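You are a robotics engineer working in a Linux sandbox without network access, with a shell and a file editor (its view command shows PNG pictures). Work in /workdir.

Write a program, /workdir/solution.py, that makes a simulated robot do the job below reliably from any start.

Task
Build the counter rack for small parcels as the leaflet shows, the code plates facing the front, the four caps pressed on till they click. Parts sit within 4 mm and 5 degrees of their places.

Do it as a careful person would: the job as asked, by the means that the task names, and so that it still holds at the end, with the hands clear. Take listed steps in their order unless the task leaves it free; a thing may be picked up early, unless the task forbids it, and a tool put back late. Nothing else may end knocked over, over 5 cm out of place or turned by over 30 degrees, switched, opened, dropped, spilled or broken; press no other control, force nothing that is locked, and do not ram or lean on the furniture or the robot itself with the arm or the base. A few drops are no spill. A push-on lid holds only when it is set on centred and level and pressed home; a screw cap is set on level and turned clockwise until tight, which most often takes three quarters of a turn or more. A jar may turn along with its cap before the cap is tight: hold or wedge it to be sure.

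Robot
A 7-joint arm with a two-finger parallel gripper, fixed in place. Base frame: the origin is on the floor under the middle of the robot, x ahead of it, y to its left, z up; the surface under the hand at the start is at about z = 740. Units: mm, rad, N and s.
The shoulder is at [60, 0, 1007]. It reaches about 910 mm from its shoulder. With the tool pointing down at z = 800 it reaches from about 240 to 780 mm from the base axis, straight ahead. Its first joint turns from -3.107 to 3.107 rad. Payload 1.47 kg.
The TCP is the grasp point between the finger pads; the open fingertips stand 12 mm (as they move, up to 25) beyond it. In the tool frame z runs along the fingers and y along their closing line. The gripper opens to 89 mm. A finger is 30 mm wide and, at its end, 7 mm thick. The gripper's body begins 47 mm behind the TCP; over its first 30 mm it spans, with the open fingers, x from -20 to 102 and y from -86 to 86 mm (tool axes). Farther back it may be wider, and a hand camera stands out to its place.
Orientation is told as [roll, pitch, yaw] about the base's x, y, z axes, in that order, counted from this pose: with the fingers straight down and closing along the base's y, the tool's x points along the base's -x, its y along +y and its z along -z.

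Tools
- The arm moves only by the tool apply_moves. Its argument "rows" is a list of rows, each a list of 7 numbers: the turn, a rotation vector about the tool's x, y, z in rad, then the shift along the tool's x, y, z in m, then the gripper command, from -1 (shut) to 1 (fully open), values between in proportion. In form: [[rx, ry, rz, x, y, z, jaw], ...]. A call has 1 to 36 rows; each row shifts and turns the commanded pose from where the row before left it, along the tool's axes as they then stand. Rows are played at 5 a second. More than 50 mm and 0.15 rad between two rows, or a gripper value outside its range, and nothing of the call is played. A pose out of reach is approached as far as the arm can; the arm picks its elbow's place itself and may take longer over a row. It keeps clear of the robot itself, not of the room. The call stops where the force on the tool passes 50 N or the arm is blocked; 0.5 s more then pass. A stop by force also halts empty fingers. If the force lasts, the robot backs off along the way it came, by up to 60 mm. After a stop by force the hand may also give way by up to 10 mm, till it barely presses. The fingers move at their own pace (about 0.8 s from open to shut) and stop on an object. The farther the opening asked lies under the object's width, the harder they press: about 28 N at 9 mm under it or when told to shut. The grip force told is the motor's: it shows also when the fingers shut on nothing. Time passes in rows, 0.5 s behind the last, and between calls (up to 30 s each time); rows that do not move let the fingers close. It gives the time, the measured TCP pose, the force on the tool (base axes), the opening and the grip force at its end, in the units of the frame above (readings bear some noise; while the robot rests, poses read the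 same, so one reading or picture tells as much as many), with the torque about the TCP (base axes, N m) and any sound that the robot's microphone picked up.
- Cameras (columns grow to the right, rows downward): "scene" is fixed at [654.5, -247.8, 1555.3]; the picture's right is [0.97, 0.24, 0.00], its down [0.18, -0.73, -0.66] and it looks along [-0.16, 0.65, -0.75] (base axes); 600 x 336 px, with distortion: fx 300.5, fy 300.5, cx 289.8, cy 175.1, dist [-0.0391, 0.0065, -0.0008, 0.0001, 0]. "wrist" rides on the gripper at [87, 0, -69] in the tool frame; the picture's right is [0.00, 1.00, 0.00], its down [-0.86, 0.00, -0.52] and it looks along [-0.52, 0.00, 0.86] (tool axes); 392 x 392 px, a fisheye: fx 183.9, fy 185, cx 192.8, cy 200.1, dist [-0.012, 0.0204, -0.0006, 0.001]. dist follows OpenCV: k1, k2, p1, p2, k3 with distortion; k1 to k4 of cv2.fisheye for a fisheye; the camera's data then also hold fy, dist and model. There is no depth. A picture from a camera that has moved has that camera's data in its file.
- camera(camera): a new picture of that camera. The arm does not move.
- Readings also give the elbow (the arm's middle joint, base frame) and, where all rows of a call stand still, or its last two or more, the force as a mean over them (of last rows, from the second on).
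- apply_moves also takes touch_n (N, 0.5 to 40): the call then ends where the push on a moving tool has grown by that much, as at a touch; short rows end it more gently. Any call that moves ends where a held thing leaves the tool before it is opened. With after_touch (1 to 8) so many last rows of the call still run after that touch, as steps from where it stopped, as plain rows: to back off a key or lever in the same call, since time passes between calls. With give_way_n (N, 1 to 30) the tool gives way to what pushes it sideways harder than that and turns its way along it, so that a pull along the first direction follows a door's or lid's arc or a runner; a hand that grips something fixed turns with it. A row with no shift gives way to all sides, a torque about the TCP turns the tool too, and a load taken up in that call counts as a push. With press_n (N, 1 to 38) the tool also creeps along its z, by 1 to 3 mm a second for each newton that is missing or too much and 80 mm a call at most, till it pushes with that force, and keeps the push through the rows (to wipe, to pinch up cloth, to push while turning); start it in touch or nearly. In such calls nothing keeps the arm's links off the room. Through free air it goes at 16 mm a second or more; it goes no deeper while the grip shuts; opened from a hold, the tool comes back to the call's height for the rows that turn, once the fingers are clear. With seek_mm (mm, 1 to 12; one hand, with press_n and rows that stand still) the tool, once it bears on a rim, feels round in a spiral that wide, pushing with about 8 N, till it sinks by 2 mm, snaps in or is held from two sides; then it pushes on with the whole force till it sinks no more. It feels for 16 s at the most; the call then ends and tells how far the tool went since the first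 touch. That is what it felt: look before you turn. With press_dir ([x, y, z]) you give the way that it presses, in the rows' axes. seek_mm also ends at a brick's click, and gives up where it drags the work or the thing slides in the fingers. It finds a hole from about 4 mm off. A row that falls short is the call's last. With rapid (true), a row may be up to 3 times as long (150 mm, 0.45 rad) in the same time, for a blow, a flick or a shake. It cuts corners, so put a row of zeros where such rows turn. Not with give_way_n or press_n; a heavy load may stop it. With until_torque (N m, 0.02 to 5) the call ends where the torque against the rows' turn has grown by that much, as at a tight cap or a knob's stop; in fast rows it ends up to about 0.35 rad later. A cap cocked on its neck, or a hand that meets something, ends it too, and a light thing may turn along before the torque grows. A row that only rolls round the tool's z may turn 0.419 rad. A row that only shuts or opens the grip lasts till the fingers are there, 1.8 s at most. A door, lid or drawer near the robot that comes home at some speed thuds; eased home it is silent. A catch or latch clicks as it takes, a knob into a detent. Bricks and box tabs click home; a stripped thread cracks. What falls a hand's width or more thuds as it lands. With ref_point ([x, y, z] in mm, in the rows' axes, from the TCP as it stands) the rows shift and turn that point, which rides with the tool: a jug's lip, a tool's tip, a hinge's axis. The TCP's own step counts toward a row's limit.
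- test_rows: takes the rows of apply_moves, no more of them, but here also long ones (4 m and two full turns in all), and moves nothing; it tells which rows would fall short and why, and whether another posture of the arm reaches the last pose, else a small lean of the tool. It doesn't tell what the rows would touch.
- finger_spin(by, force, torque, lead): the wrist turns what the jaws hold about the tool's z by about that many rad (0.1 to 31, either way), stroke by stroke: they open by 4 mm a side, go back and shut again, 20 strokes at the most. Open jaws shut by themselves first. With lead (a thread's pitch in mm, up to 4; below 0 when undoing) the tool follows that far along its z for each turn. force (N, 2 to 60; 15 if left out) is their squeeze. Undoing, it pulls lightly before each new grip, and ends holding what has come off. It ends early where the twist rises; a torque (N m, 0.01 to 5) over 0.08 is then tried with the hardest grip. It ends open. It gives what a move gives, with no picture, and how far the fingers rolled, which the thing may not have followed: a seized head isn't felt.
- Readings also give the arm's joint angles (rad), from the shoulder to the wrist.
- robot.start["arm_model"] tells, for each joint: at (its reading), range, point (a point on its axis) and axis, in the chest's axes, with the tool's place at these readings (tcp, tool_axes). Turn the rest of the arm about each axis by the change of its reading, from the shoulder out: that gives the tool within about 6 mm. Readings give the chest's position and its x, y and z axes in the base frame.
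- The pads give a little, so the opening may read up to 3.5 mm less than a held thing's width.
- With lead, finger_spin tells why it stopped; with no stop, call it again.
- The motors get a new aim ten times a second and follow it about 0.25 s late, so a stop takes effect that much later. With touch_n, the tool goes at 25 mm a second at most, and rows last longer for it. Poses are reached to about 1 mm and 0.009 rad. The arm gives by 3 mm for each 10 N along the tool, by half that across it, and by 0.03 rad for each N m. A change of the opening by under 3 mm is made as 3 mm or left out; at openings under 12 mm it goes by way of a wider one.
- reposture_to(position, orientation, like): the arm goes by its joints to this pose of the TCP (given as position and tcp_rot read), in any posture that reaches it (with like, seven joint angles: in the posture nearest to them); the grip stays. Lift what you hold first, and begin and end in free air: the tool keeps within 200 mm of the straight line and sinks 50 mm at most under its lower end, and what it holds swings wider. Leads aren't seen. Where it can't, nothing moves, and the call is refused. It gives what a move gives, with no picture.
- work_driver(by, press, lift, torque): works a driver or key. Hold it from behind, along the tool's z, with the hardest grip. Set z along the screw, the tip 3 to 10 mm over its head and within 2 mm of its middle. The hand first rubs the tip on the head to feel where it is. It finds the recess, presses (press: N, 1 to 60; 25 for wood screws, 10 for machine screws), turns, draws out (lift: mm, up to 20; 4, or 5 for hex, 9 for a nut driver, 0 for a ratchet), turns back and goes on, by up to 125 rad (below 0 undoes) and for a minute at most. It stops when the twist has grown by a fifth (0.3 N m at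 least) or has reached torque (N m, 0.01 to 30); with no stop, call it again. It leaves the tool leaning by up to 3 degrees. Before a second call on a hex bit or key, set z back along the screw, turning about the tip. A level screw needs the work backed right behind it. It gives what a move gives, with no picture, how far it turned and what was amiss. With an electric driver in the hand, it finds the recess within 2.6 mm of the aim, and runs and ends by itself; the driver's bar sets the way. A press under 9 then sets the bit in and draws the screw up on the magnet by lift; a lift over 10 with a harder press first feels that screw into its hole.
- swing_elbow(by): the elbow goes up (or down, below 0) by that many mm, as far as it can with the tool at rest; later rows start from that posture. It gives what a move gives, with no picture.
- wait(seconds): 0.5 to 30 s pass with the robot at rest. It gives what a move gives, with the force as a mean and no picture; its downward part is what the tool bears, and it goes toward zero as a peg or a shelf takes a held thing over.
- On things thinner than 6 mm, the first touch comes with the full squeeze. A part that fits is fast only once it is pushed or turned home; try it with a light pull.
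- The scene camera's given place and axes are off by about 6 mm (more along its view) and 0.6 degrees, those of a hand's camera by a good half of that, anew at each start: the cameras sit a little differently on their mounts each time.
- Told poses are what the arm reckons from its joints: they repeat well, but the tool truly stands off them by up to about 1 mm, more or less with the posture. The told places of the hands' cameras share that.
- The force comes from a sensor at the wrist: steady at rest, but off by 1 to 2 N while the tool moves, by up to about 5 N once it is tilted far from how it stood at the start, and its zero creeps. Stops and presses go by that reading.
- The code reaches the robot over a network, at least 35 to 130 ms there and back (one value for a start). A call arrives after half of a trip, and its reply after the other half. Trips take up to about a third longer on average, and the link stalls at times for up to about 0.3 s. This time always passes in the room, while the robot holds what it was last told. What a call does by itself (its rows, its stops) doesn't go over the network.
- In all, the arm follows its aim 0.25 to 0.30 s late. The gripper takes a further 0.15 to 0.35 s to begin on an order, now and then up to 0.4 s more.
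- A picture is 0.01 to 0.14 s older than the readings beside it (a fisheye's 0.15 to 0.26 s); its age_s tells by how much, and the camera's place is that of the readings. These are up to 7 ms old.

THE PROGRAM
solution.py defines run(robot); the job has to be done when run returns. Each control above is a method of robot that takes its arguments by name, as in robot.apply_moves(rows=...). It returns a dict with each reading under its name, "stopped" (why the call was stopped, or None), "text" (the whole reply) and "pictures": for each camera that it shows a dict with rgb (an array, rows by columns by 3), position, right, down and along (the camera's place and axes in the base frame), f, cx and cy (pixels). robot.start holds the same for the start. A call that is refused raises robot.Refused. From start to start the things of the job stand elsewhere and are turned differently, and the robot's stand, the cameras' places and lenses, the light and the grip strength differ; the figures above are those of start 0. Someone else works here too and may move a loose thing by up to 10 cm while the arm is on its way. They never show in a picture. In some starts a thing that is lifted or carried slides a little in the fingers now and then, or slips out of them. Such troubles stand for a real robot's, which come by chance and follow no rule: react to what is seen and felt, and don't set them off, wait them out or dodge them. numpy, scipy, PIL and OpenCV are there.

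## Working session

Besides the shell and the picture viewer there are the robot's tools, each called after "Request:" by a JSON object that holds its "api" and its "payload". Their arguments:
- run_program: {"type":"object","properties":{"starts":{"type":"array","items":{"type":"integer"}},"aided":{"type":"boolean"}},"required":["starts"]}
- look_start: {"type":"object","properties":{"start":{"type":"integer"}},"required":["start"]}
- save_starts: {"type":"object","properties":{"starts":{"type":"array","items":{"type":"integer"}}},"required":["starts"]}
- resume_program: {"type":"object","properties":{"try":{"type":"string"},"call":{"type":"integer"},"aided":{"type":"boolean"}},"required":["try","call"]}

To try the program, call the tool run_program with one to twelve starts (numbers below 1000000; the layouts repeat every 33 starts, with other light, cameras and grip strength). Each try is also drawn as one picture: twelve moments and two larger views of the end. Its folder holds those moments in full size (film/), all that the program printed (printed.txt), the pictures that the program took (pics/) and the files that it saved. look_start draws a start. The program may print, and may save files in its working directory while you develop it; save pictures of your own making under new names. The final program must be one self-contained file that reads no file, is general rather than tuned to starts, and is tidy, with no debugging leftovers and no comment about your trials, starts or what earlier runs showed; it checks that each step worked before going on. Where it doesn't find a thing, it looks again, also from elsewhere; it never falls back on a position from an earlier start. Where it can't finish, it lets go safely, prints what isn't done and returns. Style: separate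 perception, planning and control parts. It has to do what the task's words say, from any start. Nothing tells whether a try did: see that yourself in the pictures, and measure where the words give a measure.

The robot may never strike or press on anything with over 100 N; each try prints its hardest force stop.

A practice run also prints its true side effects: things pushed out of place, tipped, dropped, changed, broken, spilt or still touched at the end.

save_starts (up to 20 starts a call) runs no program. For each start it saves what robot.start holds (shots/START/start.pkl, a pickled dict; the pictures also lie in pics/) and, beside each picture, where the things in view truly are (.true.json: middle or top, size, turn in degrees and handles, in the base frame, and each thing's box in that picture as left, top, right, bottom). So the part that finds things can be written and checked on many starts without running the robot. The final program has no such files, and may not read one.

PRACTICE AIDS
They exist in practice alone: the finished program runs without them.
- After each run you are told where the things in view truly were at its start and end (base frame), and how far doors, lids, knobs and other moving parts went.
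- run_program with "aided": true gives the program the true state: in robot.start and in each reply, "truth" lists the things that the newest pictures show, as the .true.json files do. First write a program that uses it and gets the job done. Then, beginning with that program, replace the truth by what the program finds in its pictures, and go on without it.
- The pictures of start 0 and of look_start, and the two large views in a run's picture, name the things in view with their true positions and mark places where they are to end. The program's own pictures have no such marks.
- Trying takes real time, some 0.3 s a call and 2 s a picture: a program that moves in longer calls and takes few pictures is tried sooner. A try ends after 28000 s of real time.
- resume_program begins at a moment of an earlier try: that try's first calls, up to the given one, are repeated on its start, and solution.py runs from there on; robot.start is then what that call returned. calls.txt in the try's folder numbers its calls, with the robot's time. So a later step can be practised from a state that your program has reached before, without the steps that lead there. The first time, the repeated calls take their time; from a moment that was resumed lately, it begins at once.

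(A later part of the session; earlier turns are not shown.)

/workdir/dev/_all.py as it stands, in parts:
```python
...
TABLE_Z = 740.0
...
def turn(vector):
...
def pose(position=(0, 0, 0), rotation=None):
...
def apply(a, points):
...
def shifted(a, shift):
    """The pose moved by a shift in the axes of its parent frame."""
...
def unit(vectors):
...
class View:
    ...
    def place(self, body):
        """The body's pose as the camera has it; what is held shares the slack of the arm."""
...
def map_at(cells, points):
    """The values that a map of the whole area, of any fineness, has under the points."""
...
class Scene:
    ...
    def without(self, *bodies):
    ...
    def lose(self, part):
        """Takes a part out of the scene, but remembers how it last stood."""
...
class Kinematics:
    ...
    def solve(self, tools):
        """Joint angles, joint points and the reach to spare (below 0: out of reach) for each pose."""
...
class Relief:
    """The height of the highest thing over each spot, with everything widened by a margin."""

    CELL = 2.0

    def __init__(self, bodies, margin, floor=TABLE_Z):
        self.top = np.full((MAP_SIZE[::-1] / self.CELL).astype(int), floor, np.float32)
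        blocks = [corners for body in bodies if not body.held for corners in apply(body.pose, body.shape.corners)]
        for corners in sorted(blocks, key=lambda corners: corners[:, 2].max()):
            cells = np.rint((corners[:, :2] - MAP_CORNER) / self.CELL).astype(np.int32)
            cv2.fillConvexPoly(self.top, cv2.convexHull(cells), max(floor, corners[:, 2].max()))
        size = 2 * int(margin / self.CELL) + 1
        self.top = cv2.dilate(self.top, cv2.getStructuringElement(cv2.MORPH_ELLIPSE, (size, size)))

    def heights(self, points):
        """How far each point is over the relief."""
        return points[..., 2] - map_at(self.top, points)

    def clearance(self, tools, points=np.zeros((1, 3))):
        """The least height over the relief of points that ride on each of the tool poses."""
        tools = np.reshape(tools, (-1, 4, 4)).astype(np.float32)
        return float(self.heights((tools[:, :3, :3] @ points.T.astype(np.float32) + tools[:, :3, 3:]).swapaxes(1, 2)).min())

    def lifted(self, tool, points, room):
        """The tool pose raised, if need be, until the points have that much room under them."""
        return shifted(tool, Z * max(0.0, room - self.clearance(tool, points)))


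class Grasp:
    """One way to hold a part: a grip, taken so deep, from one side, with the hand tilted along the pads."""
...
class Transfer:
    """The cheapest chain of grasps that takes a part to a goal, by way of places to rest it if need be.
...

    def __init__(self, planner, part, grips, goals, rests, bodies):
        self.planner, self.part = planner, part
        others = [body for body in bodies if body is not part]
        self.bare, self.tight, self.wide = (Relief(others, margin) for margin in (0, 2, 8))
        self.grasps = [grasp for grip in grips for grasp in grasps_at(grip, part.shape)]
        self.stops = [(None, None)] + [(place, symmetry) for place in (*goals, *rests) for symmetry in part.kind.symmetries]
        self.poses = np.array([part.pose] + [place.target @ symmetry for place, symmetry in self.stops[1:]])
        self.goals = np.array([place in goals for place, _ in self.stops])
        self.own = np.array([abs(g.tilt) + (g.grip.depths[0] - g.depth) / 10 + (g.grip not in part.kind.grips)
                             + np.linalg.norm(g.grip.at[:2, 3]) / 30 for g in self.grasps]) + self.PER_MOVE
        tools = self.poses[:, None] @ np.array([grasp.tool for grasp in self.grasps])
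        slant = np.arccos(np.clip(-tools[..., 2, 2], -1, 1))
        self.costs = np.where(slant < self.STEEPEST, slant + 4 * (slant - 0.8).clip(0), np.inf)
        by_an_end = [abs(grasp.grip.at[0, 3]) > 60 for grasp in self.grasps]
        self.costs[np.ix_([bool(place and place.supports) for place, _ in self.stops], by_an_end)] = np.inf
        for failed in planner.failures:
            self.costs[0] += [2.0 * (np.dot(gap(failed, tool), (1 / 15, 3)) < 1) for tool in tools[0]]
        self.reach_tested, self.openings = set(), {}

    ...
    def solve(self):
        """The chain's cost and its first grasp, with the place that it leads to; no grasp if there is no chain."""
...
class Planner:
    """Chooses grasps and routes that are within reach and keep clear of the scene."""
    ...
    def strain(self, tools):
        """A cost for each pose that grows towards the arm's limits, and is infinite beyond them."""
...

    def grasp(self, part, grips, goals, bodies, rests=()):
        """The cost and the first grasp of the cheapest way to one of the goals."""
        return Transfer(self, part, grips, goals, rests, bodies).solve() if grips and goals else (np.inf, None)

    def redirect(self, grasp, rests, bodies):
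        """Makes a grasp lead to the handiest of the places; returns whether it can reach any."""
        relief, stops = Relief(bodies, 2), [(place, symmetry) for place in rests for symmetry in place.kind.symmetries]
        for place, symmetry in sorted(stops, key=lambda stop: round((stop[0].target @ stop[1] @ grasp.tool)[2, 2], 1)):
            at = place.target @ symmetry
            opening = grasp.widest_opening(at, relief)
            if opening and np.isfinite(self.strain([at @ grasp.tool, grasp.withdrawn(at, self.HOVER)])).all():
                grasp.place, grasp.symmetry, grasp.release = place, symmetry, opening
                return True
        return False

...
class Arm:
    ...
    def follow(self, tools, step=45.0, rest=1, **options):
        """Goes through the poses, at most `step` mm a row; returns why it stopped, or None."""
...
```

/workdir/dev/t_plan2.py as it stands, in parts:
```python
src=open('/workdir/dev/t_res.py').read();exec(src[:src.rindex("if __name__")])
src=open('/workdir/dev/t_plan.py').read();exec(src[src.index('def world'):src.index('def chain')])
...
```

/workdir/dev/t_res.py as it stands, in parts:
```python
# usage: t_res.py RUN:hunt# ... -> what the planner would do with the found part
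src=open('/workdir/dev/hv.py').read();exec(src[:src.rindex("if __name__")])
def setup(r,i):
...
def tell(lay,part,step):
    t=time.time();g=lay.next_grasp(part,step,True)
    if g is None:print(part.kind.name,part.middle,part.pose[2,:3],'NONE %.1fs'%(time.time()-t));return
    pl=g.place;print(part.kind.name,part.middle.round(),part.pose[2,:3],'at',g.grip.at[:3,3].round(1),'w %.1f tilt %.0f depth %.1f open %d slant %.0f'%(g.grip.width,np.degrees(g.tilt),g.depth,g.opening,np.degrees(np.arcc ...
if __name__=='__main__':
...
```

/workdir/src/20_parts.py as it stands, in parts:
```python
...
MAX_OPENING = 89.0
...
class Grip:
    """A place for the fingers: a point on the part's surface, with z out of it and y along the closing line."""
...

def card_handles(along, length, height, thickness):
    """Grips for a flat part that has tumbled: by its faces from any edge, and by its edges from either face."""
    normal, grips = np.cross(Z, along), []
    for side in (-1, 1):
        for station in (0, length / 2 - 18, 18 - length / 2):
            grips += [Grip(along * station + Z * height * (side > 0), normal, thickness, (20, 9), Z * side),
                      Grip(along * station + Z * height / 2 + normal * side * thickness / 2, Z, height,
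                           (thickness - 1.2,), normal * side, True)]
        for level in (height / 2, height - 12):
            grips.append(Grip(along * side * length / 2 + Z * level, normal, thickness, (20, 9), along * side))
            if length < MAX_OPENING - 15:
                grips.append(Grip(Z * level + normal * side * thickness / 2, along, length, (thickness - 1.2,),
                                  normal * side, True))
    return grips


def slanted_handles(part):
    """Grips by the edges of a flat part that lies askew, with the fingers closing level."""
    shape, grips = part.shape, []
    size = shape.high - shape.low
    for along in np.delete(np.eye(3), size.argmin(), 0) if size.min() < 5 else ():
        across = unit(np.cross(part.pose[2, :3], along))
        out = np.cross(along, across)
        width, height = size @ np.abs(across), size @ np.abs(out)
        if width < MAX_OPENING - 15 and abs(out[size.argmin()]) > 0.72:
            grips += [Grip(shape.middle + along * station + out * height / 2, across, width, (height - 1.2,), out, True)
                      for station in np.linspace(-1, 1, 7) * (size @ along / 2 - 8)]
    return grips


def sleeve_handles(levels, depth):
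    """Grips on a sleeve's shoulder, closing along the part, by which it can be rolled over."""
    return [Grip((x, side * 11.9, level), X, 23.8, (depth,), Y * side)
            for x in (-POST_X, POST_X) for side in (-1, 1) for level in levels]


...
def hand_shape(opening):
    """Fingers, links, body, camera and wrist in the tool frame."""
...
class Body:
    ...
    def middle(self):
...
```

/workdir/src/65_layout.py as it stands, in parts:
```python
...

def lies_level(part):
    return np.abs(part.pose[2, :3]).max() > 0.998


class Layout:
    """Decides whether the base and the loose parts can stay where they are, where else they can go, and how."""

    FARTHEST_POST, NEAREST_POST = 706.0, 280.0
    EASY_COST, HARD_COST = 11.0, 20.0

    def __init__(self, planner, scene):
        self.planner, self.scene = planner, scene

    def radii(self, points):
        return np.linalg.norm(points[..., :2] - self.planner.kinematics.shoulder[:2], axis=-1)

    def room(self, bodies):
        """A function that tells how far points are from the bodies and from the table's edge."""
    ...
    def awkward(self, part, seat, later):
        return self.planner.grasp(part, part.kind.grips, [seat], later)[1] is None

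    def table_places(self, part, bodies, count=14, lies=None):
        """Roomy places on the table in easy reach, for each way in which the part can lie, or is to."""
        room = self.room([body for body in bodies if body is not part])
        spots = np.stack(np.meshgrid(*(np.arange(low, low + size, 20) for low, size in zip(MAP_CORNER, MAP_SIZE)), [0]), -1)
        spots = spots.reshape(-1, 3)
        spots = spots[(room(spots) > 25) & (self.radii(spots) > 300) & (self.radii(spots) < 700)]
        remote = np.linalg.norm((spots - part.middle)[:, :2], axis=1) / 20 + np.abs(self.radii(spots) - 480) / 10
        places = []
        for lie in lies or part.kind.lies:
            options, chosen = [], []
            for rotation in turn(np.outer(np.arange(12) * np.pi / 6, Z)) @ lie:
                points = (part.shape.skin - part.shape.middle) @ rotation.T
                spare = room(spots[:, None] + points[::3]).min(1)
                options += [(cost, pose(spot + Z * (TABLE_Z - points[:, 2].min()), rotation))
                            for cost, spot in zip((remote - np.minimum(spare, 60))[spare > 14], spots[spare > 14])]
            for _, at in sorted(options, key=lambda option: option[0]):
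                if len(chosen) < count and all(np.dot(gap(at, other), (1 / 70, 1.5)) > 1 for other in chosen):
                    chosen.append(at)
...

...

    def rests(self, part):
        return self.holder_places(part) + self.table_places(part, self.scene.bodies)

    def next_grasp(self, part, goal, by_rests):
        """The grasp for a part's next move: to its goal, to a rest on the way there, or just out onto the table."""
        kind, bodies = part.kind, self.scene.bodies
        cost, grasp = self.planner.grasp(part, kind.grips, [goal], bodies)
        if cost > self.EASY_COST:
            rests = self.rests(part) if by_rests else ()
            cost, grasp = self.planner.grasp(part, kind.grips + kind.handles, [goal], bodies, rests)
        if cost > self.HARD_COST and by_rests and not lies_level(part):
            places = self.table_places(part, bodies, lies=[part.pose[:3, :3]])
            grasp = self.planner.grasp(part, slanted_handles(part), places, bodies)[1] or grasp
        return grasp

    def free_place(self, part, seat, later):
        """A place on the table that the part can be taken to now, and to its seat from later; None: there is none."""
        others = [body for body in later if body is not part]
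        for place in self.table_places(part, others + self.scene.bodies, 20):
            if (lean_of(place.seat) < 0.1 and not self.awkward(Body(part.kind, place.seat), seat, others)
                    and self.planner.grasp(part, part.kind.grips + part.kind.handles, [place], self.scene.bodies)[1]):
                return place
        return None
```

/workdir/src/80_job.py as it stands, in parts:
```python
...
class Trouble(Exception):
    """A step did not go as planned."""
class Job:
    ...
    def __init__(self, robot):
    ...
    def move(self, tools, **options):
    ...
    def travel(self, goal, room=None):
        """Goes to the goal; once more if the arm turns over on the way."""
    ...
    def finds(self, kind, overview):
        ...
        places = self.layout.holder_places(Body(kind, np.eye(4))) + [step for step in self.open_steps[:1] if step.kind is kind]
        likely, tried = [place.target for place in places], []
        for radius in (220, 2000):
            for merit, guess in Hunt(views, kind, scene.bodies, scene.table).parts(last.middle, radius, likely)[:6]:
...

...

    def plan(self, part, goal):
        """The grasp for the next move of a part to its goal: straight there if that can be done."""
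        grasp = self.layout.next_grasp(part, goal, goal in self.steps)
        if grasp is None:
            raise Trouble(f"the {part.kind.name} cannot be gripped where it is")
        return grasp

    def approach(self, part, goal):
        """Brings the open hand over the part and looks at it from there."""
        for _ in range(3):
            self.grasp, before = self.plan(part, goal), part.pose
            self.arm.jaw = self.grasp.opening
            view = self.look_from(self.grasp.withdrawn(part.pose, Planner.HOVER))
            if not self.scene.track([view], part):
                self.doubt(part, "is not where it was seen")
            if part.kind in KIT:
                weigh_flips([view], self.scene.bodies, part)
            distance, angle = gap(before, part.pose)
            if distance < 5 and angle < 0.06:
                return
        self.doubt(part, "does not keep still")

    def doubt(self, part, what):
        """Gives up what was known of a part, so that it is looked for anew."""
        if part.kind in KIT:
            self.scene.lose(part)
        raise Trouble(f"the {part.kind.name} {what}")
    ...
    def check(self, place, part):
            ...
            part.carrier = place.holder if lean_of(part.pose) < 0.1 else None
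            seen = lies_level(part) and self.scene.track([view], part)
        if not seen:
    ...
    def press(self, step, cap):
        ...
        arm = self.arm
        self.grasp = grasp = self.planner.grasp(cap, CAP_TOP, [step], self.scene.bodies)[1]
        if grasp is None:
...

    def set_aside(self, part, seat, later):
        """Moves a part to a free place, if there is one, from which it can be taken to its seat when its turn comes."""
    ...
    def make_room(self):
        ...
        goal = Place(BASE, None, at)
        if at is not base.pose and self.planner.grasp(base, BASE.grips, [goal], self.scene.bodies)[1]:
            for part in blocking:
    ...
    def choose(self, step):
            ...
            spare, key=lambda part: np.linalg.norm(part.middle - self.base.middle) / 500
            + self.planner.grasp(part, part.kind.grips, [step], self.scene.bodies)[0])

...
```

```bash
cd /workdir && python - <<'E'
import sys
sys.path.insert(0,'/workdir/dev'); from ed import sub
s=open('src/20_parts.py').read()
a=s.index('def slanted_handles');b=s.index('def sleeve_handles')
s=s[:a]+s[b:]
a=s.index('def card_handles');b=s.index('def sleeve_handles')
s=s[:a]+'''def card_handles(along, length, height, thickness):
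    """Grips for a flat part that has tumbled: by its faces from any edge, and by its edges from either face."""
    normal, grips = np.cross(Z, along), []
    for side in (-1, 1):
        face = normal * side * thickness / 2
        grips += [Grip(along * station + Z * height * (side > 0), normal, thickness, (20, 9), Z * side)
                  for station in np.linspace(-1, 1, 3) * (length / 2 - 18)]
        grips += [Grip(face + along * station + Z * height / 2, Z, height, (thickness - 1.2,), normal * side, True)
                  for station in np.linspace(-1, 1, 7) * (length / 2 - 8)]
        for level in (height / 2, height - 12):
            grips.append(Grip(along * side * length / 2 + Z * level, normal, thickness, (20, 9), along * side))
            if length < MAX_OPENING - 15:
                grips.append(Grip(face + Z * level, along, length, (thickness - 1.2,), normal * side, True))
    return grips


'''+s[b:]
open('src/20_parts.py','w').write(s)
sub('60','''    """The height of the highest thing over each spot, with everything widened by a margin."""''','''    """The height of the highest thing over each spot, with everything widened by a margin.

    What hangs above the ceiling is left out.
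    """''')
sub('60','''margin, floor=TABLE_Z):''','''margin, floor=TABLE_Z, ceiling=np.inf):''')
sub('60','''        blocks = [corners for body in bodies if not body.held for corners in apply(body.pose, body.shape.corners)]
''','''        blocks = [corners for body in bodies if not body.held for corners in apply(body.pose, body.shape.corners)
                  if corners[:, 2].min() < ceiling]
''')
sub('60','''    def redirect(''','''    def fingertip(self, part, shift, relief):
        """A tool pose that sets the shut fingertips on a part's top and has room to go along with it, or None."""
        size = part.shape.high - part.shape.low
        along = unit(part.pose[:3, size.argmax()] * [1, 1, 0] + 1e-6)
        top, tools = Relief([part], 0), []
        for station in np.array([0, 0.2, 0.38, -0.2]) * size.max() * np.sign(along @ shift + 1e-6):
            point = part.middle + along * station
            for across in (np.cross(Z, along), along):
                grip = Grip(point - Z * top.heights(point), across, 0, (0,))
                tools += [(abs(tilt) + abs(station) / 40, Grasp(grip, 0, flip, tilt).tool)
                          for flip in (0, np.pi) for tilt in np.radians(range(-40, 41, 20))]
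        ways = [[shifted(tool, step) for step in np.linspace(0, shift, 8)] + [tool @ pose(-Z * self.HOVER)] for _, tool in tools]
        costs = [cost for cost, _ in tools] + self.strain([way[:1] + way[-2:] for way in ways]).max(1)
        return next((ways[i][0] for i in costs.argsort()
                     if np.isfinite(costs[i]) and relief.clearance(ways[i], hand_shape(0).skin) > 0.2), None)

    def redirect(''')
s=open('src/65_layout.py').read()
a=s.index('def lies_level');b=s.index('class Layout')
s=s[:a]+s[b:]
a=s.index('    def next_grasp');b=s.index('    def free_place')
s=s[:a]+'''    def next_grasp(self, part, goal, by_rests):
        """The cost and the grasp for a part's next move: to its goal, or to a rest on the way there."""
        kind, bodies = part.kind, self.scene.bodies
        cost, grasp = self.planner.grasp(part, kind.grips, goal, bodies)
        if cost < self.EASY_COST:
            return cost, grasp
        return self.planner.grasp(part, kind.grips + kind.handles, goal, bodies, self.rests(part) if by_rests else ())

    def stroke(self, part):
        """The tool pose and the shift that slide a hemmed-in part furthest into the open, or None."""
        others, points = self.scene.without(part), apply(part.pose, part.shape.skin)
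        level, near, tight = Relief(others, 0, ceiling=points[:, 2].max()), Relief(others, 14), Relief(others, 2)
        on_table, sunk = self.room([]), min(0.0, level.heights(points).min())
        size, options = part.shape.high - part.shape.low, []
        for way in turn(np.outer(np.arange(24) * np.pi / 12, Z)) @ unit(part.pose[:3, size.argmax()] * [1, 1, 0] + 1e-6):
            for distance in range(5, 125, 5):
                moved = points + way * distance
                if level.heights(moved).min() < sunk - 2 or on_table(moved).min() < 20:
                    break
                hemmed = (map_at(near.top, moved) > TABLE_Z) & (near.heights(moved) < 4)
                if distance % 20 == 0:
                    options.append((hemmed.mean() + distance / 500 + self.random.uniform(0, 0.1), way * distance))
        for _, shift in sorted(options, key=lambda option: option[0])[:30]:
            tool = self.planner.fingertip(part, shift, tight)
            if tool is not None:
                return tool, shift
        return None

'''+s[b:]
s=s.replace('''    def table_places(self, part, bodies, count=14, lies=None):
        """Roomy places on the table in easy reach, for each way in which the part can lie, or is to."""''','''    def table_places(self, part, bodies, count=14):
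        """Roomy places on the table in easy reach, for each way in which the part can lie."""''').replace('lies or part.kind.lies','part.kind.lies')
s=s.replace("    EASY_COST, HARD_COST = 11.0, 20.0\n","    EASY_COST = 11.0\n").replace("[seat], later","seat, later").replace("[place], self","place, self")
s=s.replace("        self.planner, self.scene = planner, scene\n","        self.planner, self.scene, self.random = planner, scene, np.random.default_rng(0)\n")
s=s.replace("turn(np.outer(np.arange(12) * np.pi / 6, Z)) @ lie","turn(np.outer(np.arange(24) * np.pi / 12, Z)) @ lie")
open('src/65_layout.py','w').write(s)
sub('60','''    def __init__(self, planner, part, grips, goals, rests, bodies):''','''    def __init__(self, planner, part, grips, goal, rests, bodies):''')
sub('60','''for place in (*goals, *rests) for symmetry''','''for place in (goal, *rests) for symmetry''')
sub('60','''np.array([place in goals for place, _ in self.stops])''','''np.array([place is goal for place, _ in self.stops])''')
sub('60','''    def grasp(self, part, grips, goals, bodies, rests=()):
        """The cost and the first grasp of the cheapest way to one of the goals."""
        return Transfer(self, part, grips, goals, rests, bodies).solve() if grips and goals else (np.inf, None)
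''','''    def grasp(self, part, grips, goal, bodies, rests=()):
        """The cost and the first grasp of the cheapest way to the goal."""
        return Transfer(self, part, grips, goal, rests, bodies).solve()
''')
s=open('src/80_job.py').read()
s=s.replace('CAP_TOP, [step], self','CAP_TOP, step, self').replace('BASE.grips, [goal], self','BASE.grips, goal, self').replace('part.kind.grips, [step], self','part.kind.grips, step, self')
s=s.replace("seen = lies_level(part) and self.scene.track","seen = self.scene.track")
a=s.index('    def plan(self');b=s.index('    def approach(')
s=s[:a]+'''    def plan(self, part, goal):
        """The grasp for the next move of a part to its goal; a part that is hemmed in is slid into the open first."""
        grasp = self.layout.next_grasp(part, goal, goal in self.steps)[1]
        if grasp is not None:
            return grasp
        stroke = self.layout.stroke(part) if goal in self.steps and part.carrier is None else None
        if stroke is None:
            raise Trouble(f"the {part.kind.name} cannot be gripped where it is")
        self.slide(part, *stroke)

    def slide(self, part, tool, shift):
        """Draws a part along under the shut fingertips; it then has to be found anew."""
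        arm = self.arm
        arm.jaw, self.grasp = 0, None
        self.travel(tool @ pose(-Z * Planner.HOVER))
        self.move([tool @ pose(-Z * 10)], step=15)
        arm.follow([tool @ pose(Z * 8)], step=3, touch_n=2)
        start = arm.tool
        arm.follow([shifted(arm.aim, shift)], step=4, press_n=3, press_dir=(-arm.aim[2, :3]).tolist(), touch_n=12)
        part.pose = shifted(part.pose, (arm.tool - start)[:3, 3] * [1, 1, 0])
        self.scene.lose(part)
        arm.aim = arm.tool
        self.move([arm.aim @ pose(-Z * Planner.HOVER)], step=12)
        raise Trouble(f"the {part.kind.name} was hemmed in")

'''+s[b:]
s=s.replace('''        likely, tried = [place.target for place in places], []
''','''        likely, tried = [place.target for place in places] + self.layout.landings(last) * (last.kind is kind), []
''')
open('src/80_job.py','w').write(s)
sub('65','''    def rests(self, part):''','''    def landings(self, part):
        """The poses of a part that has fallen straight down, or nearly so, without turning over."""
        relief, foot = Relief(self.scene.bodies, 0), np.r_[part.middle[:2], apply(part.pose, part.shape.corners)[..., 2].min()]
        steps = [np.array([x, y, 0]) for x in (0, -9, 9) for y in (0, -9, 9)]
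        return [shifted(part.pose, step - Z * max(0.0, relief.heights(foot + step))) for step in steps]

    def rests(self, part):''')
E
python - <<'E'
import re
p='/workdir/dev/t_res.py';s=open(p).read()
s=s.replace("t=time.time();g=lay.next_grasp(part,step,True)","t=time.time();c,g=lay.next_grasp(part,step,True)")
s=s.replace("'NONE %.1fs'%(time.time()-t));return","'NONE %.1fs'%(time.time()-t),'rests',len(lay.rests(part)),'stroke',(lambda k:k and (k[0][:3,3],k[0][:3,2],k[1]))(lay.stroke(part)),'%.1fs'%(time.time()-t));return")
s=s.replace("'%.1fs'%(time.time()-t));return g","'cost %.1f %.1fs'%(c,time.time()-t));return g")
open(p,'w').write(s)
E
python dev/t_res.py 029_start5:1 029_start11:7 031_start24:3 031_start21:3 031_start21:59 031_start23:80
```

```text
divider [612. 311. 754.] [-0.97  0.03  0.25] at [-1.6 28.  23. ] w 46.0 tilt 50 depth 1.9 open 52 slant 50 -> tray [-0.  1. -0.] cost 27.6 3.6s/workdir/dev/_all.py:1400: RuntimeWarning: Mean of empty slice.
  bite = pad[pad[:, 2] <= 0].mean(0)
numpy/_core/_methods.py:136: RuntimeWarning: invalid value encountered in divide
  ret = um.true_divide(
numpy/linalg/_linalg.py:2431: RuntimeWarning: invalid value encountered in det
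  r = _umath_linalg.det(a, signature=signature)
Traceback (most recent call last):
  File "/workdir/dev/t_res.py", line 17, in <module>
    sc,step,P,lay,part=setup(*a.split(':'));tell(lay,part,step)
                                            ~~~~^^^^^^^^^^^^^^^
  File "/workdir/dev/t_res.py", line 13, in tell
    if g is None:print(part.kind.name,part.middle,part.pose[2,:3],'NONE %.1fs'%(time.time()-t),'rests',len(lay.rests(part)),'stroke',(lambda k:k and (k[0][:3,3],k[0][:3,2],k[1]))(lay.stroke(part)),'%.1fs'%(time.time()-t));return
                                                                                                                                                                                   ~~~~~~~~~~^^^^^^
  File "/workdir/dev/_all.py", line 1759, in stroke
    tool = self.planner.fingertip(part, shift, tight)
  File "/workdir/dev/_all.py", line 1550, in fingertip
    costs = [cost for cost, _ in tools] + self.strain([way[:1] + way[-2:] for way in ways]).max(1)
                                          ~~~~~~~~~~~^^^^^^^^^^^^^^^^^^^^^^^^^^^^^^^^^^^^^^
  File "/workdir/dev/_all.py", line 1524, in strain
    joints, _, spare = self.kinematics.solve(tools.reshape(-1, 4, 4))
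                       ~~~~~~~~~~~~~~~~~~~~~^^^^^^^^^^^^^^^^^^^^^^^^^
  File "/workdir/dev/_all.py", line 1279, in solve
    turn_vector(tools[:, :3, :3] @ reached[:, :3, :3].transpose(0, 2, 1))]
    ~~~~~~~~~~~^^^^^^^^^^^^^^^^^^^^^^^^^^^^^^^^^^^^^^^^^^^^^^^^^^^^^^^^^^
  File "/workdir/dev/_all.py", line 31, in turn_vector
    return Rotation.from_matrix(rotation).as_rotvec()
           ~~~~~~~~~~~~~~~~~~~~^^^^^^^^^^
  File "scipy/spatial/transform/_rotation.pyx", line 1159, in scipy.spatial.transform._rotation.Rotation.from_matrix
numpy.linalg.LinAlgError: SVD did not converge
```

```bash
cd /workdir; wc src/*; cat src/60_planner*
```

```text
   193    944   7439 src/10_geometry.py
   247   1837  12386 src/20_parts.py
   185   1192  10127 src/30_camera.py
   148   1004   8199 src/35_fit.py
   114    811   6924 src/40_search.py
   160   1081   9465 src/42_hunt.py
   184   1065   8720 src/45_scene.py
    61    375   3312 src/50_kinematics.py
    60    412   3353 src/55_steps.py
   274   1841  15231 src/60_planner.py
   145   1018   8692 src/65_layout.py
    99    363   3792 src/70_arm.py
   496   2602  24610 src/80_job.py
  2366  14545 122250 total
# ======================================================================================
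# Planning: grasps and routes
# ======================================================================================


class Relief:
    """The height of the highest thing over each spot, with everything widened by a margin.

    What hangs above the ceiling is left out.
    """

    CELL = 2.0

    def __init__(self, bodies, margin, floor=TABLE_Z, ceiling=np.inf):
        self.top = np.full((MAP_SIZE[::-1] / self.CELL).astype(int), floor, np.float32)
        blocks = [corners for body in bodies if not body.held for corners in apply(body.pose, body.shape.corners)
                  if corners[:, 2].min() < ceiling]
        for corners in sorted(blocks, key=lambda corners: corners[:, 2].max()):
            cells = np.rint((corners[:, :2] - MAP_CORNER) / self.CELL).astype(np.int32)
            cv2.fillConvexPoly(self.top, cv2.convexHull(cells), max(floor, corners[:, 2].max()))
        size = 2 * int(margin / self.CELL) + 1
        self.top = cv2.dilate(self.top, cv2.getStructuringElement(cv2.MORPH_ELLIPSE, (size, size)))

    def heights(self, points):
        """How far each point is over the relief."""
        return points[..., 2] - map_at(self.top, points)

    def clearance(self, tools, points=np.zeros((1, 3))):
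        """The least height over the relief of points that ride on each of the tool poses."""
        tools = np.reshape(tools, (-1, 4, 4)).astype(np.float32)
        return float(self.heights((tools[:, :3, :3] @ points.T.astype(np.float32) + tools[:, :3, 3:]).swapaxes(1, 2)).min())

    def lifted(self, tool, points, room):
        """The tool pose raised, if need be, until the points have that much room under them."""
        return shifted(tool, Z * max(0.0, room - self.clearance(tool, points)))


class Grasp:
    """One way to hold a part: a grip, taken so deep, from one side, with the hand tilted along the pads."""

    PAD = np.stack(np.meshgrid(np.linspace(-15, 15, 31), [0], np.arange(0.0, -70, -1)), -1).reshape(-1, 3)

    def __init__(self, grip, depth, flip, tilt):
        self.grip, self.depth, self.tilt = grip, depth, tilt
        slant, frame = turn(Y * tilt) @ FINGERS_DOWN, grip.at @ flat_pose(0, 0, 0, flip)
        tip = 15 * abs(np.sin(tilt)) - depth
        pad = self.PAD @ slant.T + Z * tip
        bite = pad[pad[:, 2] <= 0].mean(0)
        self.pads = frame @ pose(Z * bite[2], slant)
        self.tool = frame @ pose((-bite[0], 0, tip), slant) @ pose(-Z * fingertip_reach(grip.width))
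        self.opening = self.release = self.place = self.symmetry = self.hold = None

    def between_pads(self, held):
        """A part's pose in the tool frame, centred and squared up as the flat pads leave it."""
        meant = inverse(self.tool) @ self.pads
        return nudged(meant, twist_between(meant, held @ self.pads) * [1, 0, 1, 0, 1, 0]) @ inverse(self.pads)

    def fouls(self, shape):
        """Whether the hand, behind its fingers, would meet the part."""
        skin = hand_shape(30).skin
        points = apply(self.tool, skin[skin[:, 2] < -35])
        return ((points > shape.low - 6) & (points < shape.high + 6)).all(1).any()

    def withdrawn(self, at, room):
        """The tool drawn back along its fingers from a part at that pose, till they are clear of its top."""
        return at @ self.tool @ pose(-Z * (self.depth + room) / np.cos(self.tilt))

    def widest_opening(self, at, relief):
        """How far the fingers can open round a part at that pose and still come and go; None: not at all."""
        way = [between(at @ self.tool, self.withdrawn(at, 25), share) for share in (0, 0.25, 0.5, 1)]
        if relief.clearance(way[0], hand_shape(round(self.grip.width + 2)).skin) < 0.2:
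            return None
        openings = (round(self.grip.width + room) for room in (22, 15, 9, 6))
        return next((opening for opening in openings if relief.clearance(way, hand_shape(opening).skin) > 0.2), None)


@functools.cache
def grasps_at(grip, shape):
    grasps = (Grasp(grip, depth, flip, tilt) for depth in grip.depths for flip in (0, np.pi)
              for tilt in np.radians(range(-60, 61, 10)))
    return [grasp for grasp in grasps if not grasp.fouls(shape)]


class Transfer:
    """The cheapest chain of grasps that takes a part to a goal, by way of places to rest it if need be.

    Each grasp has a cost at each pose of the part; reach and room are tested only where a chain counts on them.
    """

    STEEPEST, PER_MOVE, MOST_MOVES = np.radians(66), 3.0, 5

    def __init__(self, planner, part, grips, goal, rests, bodies):
        self.planner, self.part = planner, part
        others = [body for body in bodies if body is not part]
        self.bare, self.tight, self.wide = (Relief(others, margin) for margin in (0, 2, 8))
        self.grasps = [grasp for grip in grips for grasp in grasps_at(grip, part.shape)]
        self.stops = [(None, None)] + [(place, symmetry) for place in (goal, *rests) for symmetry in part.kind.symmetries]
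        self.poses = np.array([part.pose] + [place.target @ symmetry for place, symmetry in self.stops[1:]])
        self.goals = np.array([place is goal for place, _ in self.stops])
        self.own = np.array([abs(g.tilt) + (g.grip.depths[0] - g.depth) / 10 + (g.grip not in part.kind.grips)
                             + np.linalg.norm(g.grip.at[:2, 3]) / 30 for g in self.grasps]) + self.PER_MOVE
        tools = self.poses[:, None] @ np.array([grasp.tool for grasp in self.grasps])
        slant = np.arccos(np.clip(-tools[..., 2, 2], -1, 1))
        self.costs = np.where(slant < self.STEEPEST, slant + 4 * (slant - 0.8).clip(0), np.inf)
        by_an_end = [abs(grasp.grip.at[0, 3]) > 60 for grasp in self.grasps]
        self.costs[np.ix_([bool(place and place.supports) for place, _ in self.stops], by_an_end)] = np.inf
        for failed in planner.failures:
            self.costs[0] += [2.0 * (np.dot(gap(failed, tool), (1 / 15, 3)) < 1) for tool in tools[0]]
        self.reach_tested, self.openings = set(), {}

    def chain(self):
        """The cost and the (stop, grasp, next stop) of each move of the cheapest chain, as far as is known."""
        left, choices = np.where(self.goals, 0.0, np.inf), []
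        for _ in range(self.MOST_MOVES):
            onward = self.costs[1:] + left[1:, None]
            total = self.costs + self.own + onward.min(0)
            choices.append((total.argmin(1), 1 + onward.argmin(0)))
            left = np.where(self.goals, 0.0, total.min(1))
        stop, moves = 0, []
        for grasps, stops in reversed(choices):
            if np.isfinite(left[0]) and not self.goals[stop]:
                moves.append((stop, grasps[stop], stops[grasps[stop]]))
                stop = moves[-1][2]
        return left[0], moves

    def test_reach(self, stop):
        at, usable = self.poses[stop], np.flatnonzero(np.isfinite(self.costs[stop]))
        lifted = shifted(at, Z * self.planner.rise(self.part.shape, at, self.wide))
        self.costs[stop, usable] += self.planner.strain([[at @ g.tool, lifted @ g.tool, g.withdrawn(at, Planner.HOVER)]
                                                         for g in (self.grasps[i] for i in usable)]).max(1)
        self.reach_tested.add(stop)

    def test_room(self, stop, index):
        grasp = self.grasps[index]
        opening, toll = grasp.widest_opening(self.poses[stop], self.tight), 0
        if not opening and stop == 0 and self.part.carrier is None:
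            opening, toll = grasp.widest_opening(self.poses[stop], self.bare), 8
        self.costs[stop, index] += toll + (22 + grasp.grip.width - opening) ** 2 / 200 if opening else np.inf
        self.openings[stop, index] = opening

    def solve(self):
        """The chain's cost and its first grasp, with the place that it leads to; no grasp if there is no chain."""
        while True:
            cost, moves = self.chain()
            uses = [(stop, index) for first, index, second in moves for stop in (first, second)]
            unreached = [stop for stop, _ in uses if stop not in self.reach_tested]
            untested = [use for use in uses if use not in self.openings]
            if unreached:
                self.test_reach(unreached[0])
            elif untested:
                self.test_room(*untested[0])
            elif not moves:
                return np.inf, None
            else:
                grasp = copy.copy(self.grasps[moves[0][1]])
                grasp.opening, grasp.release = (self.openings[use] for use in uses[:2])
                grasp.place, grasp.symmetry = self.stops[moves[0][2]]
                return cost, grasp


class Planner:
    """Chooses grasps and routes that are within reach and keep clear of the scene."""

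    HOVER = 45.0

    def __init__(self, kinematics):
        self.kinematics, self.failures = kinematics, []

    def strain(self, tools):
        """A cost for each pose that grows towards the arm's limits, and is infinite beyond them."""
        tools = np.asarray(tools)
        joints, _, spare = self.kinematics.solve(tools.reshape(-1, 4, 4))
        roll = np.abs(joints[:, 6])
        cost = (30 - spare).clip(0) / 20 + 0.1 * roll + 3 * (roll - 2.2).clip(0) + 6 * (0.4 - joints[:, 5]).clip(0, 0.7)
        return np.where((spare > 4) & (roll < 2.75), cost, np.inf).reshape(tools.shape[:-2])

    @staticmethod
    def rise(shape, at, relief):
        """How far over that pose a shape is clear of everything."""
        return max(14.0, 6 - relief.clearance(at, shape.skin))

    def grasp(self, part, grips, goal, bodies, rests=()):
        """The cost and the first grasp of the cheapest way to the goal."""
        return Transfer(self, part, grips, goal, rests, bodies).solve()

    def fingertip(self, part, shift, relief):
        """A tool pose that sets the shut fingertips on a part's top and has room to go along with it, or None."""
        size = part.shape.high - part.shape.low
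        along = unit(part.pose[:3, size.argmax()] * [1, 1, 0] + 1e-6)
        top, tools = Relief([part], 0), []
        for station in np.array([0, 0.2, 0.38, -0.2]) * size.max() * np.sign(along @ shift + 1e-6):
            point = part.middle + along * station
            for across in (np.cross(Z, along), along):
                grip = Grip(point - Z * top.heights(point), across, 0, (0,))
                tools += [(abs(tilt) + abs(station) / 40, Grasp(grip, 0, flip, tilt).tool)
                          for flip in (0, np.pi) for tilt in np.radians(range(-40, 41, 20))]
        ways = [[shifted(tool, step) for step in np.linspace(0, shift, 8)] + [tool @ pose(-Z * self.HOVER)] for _, tool in tools]
        costs = [cost for cost, _ in tools] + self.strain([way[:1] + way[-2:] for way in ways]).max(1)
        return next((ways[i][0] for i in costs.argsort()
                     if np.isfinite(costs[i]) and relief.clearance(ways[i], hand_shape(0).skin) > 0.2), None)

    def redirect(self, grasp, rests, bodies):
        """Makes a grasp lead to the handiest of the places; returns whether it can reach any."""
        relief, stops = Relief(bodies, 2), [(place, symmetry) for place in rests for symmetry in place.kind.symmetries]
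        for place, symmetry in sorted(stops, key=lambda stop: round((stop[0].target @ stop[1] @ grasp.tool)[2, 2], 1)):
            at = place.target @ symmetry
            opening = grasp.widest_opening(at, relief)
            if opening and np.isfinite(self.strain([at @ grasp.tool, grasp.withdrawn(at, self.HOVER)])).all():
                grasp.place, grasp.symmetry, grasp.release = place, symmetry, opening
                return True
        return False

    def state(self, tool):
        """Bearing, radius and height about the shoulder; the hand's yaw from that bearing, its pitch and roll."""
        bearing = self.kinematics.bearing(tool)
        yaw, pitch, roll = Rotation.from_matrix(tool[:3, :3] @ FINGERS_DOWN).as_euler("ZYX")
        radius = np.linalg.norm((tool[:3, 3] - self.kinematics.shoulder)[:2])
        return np.array([bearing, radius, tool[2, 3], (yaw - bearing) % (2 * np.pi), pitch, roll])

    def tools(self, states):
        bearing, radius, height, yaw, pitch, roll = np.atleast_2d(states).T
        tools = np.tile(np.eye(4), (len(bearing), 1, 1))
        tools[:, :3, :3] = Rotation.from_euler("ZYX", np.c_[yaw + bearing, pitch, roll]).as_matrix() @ FINGERS_DOWN
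        tools[:, :3, 3] = np.c_[radius * np.cos(bearing), radius * np.sin(bearing), height]
        tools[:, :2, 3] += self.kinematics.shoulder[:2]
        return tools

    @staticmethod
    def length(a, b):
        """The way between two states in mm, a turn counting as the way made in the same time."""
        step = b - a
        shift = np.linalg.norm([step[0] * max(a[1], b[1]), step[1], step[2]])
        return max(shift, 300 * np.linalg.norm([step[0] + step[3], step[4], step[5]]))

    def leg(self, a, b, step):
        return self.tools(np.linspace(a, b, int(self.length(a, b) / step) + 2))

    def passable(self, a, b, relief, points, room, start):
        """Whether a leg is clear, and in reach once away from the start; a plumb leg is as clear as its lower end."""
        plumb = np.allclose(np.delete(a, 2), np.delete(b, 2))
        if not plumb and relief.clearance(self.leg(a, b, 16), points) < room:
            return False
        tools = self.leg(a, b, 60)
        joints, links, spare = self.kinematics.solve(tools)
        forearm = np.linspace(links[:, 3], links[:, 4], 6).reshape(-1, 3)
        allowed = (spare > 2) & (np.abs(joints[:, 6]) < 2.95) | (np.abs(tools - start).max((1, 2)) < 1)
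        return allowed.all() and relief.clearance(np.eye(4), forearm) > 60

    def route(self, start, goal, bodies, points):
        """Legs of tool poses from start to goal for a hand made of these points, or None."""
        ends = self.state(start), self.state(goal)
        vias = [[np.r_[end[0], end[1] - inward, height, end[3:]] for inward in (0, 50, 110, 180, 260)
                 for height in [end[2], end[2] + 15] + [h for h in range(860, 1160, 35) if h > end[2] + 20]
                 if inward == 0 or end[1] - inward > 300] for end in ends]
        pairs = sorted(itertools.product(*(range(len(v)) for v in vias)), key=lambda pair: sum(
            self.length(a, b) for a, b in itertools.pairwise([ends[0], vias[0][pair[0]], vias[1][pair[1]], ends[1]])))
        for margin in (24, 12, 4):
            relief = Relief(bodies, margin, TABLE_Z + 2.2 * margin)
            room = 0.6 * margin

            @functools.cache
            def usable(side, index):
                via = vias[side][index]
                return (relief.clearance(self.tools(via), points) >= room
                        and self.passable(ends[side], via, relief, points, room, start))

            for i, j in pairs:
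                if usable(0, i) and usable(1, j) and self.passable(vias[0][i], vias[1][j], relief, points, room, start):
                    corners = [ends[0], vias[0][i], vias[1][j], ends[1]]
                    return [list(self.leg(a, b, 16 + margin)[1:]) for a, b in itertools.pairwise(corners)
                            if self.length(a, b) > 0.1]
        return None
```

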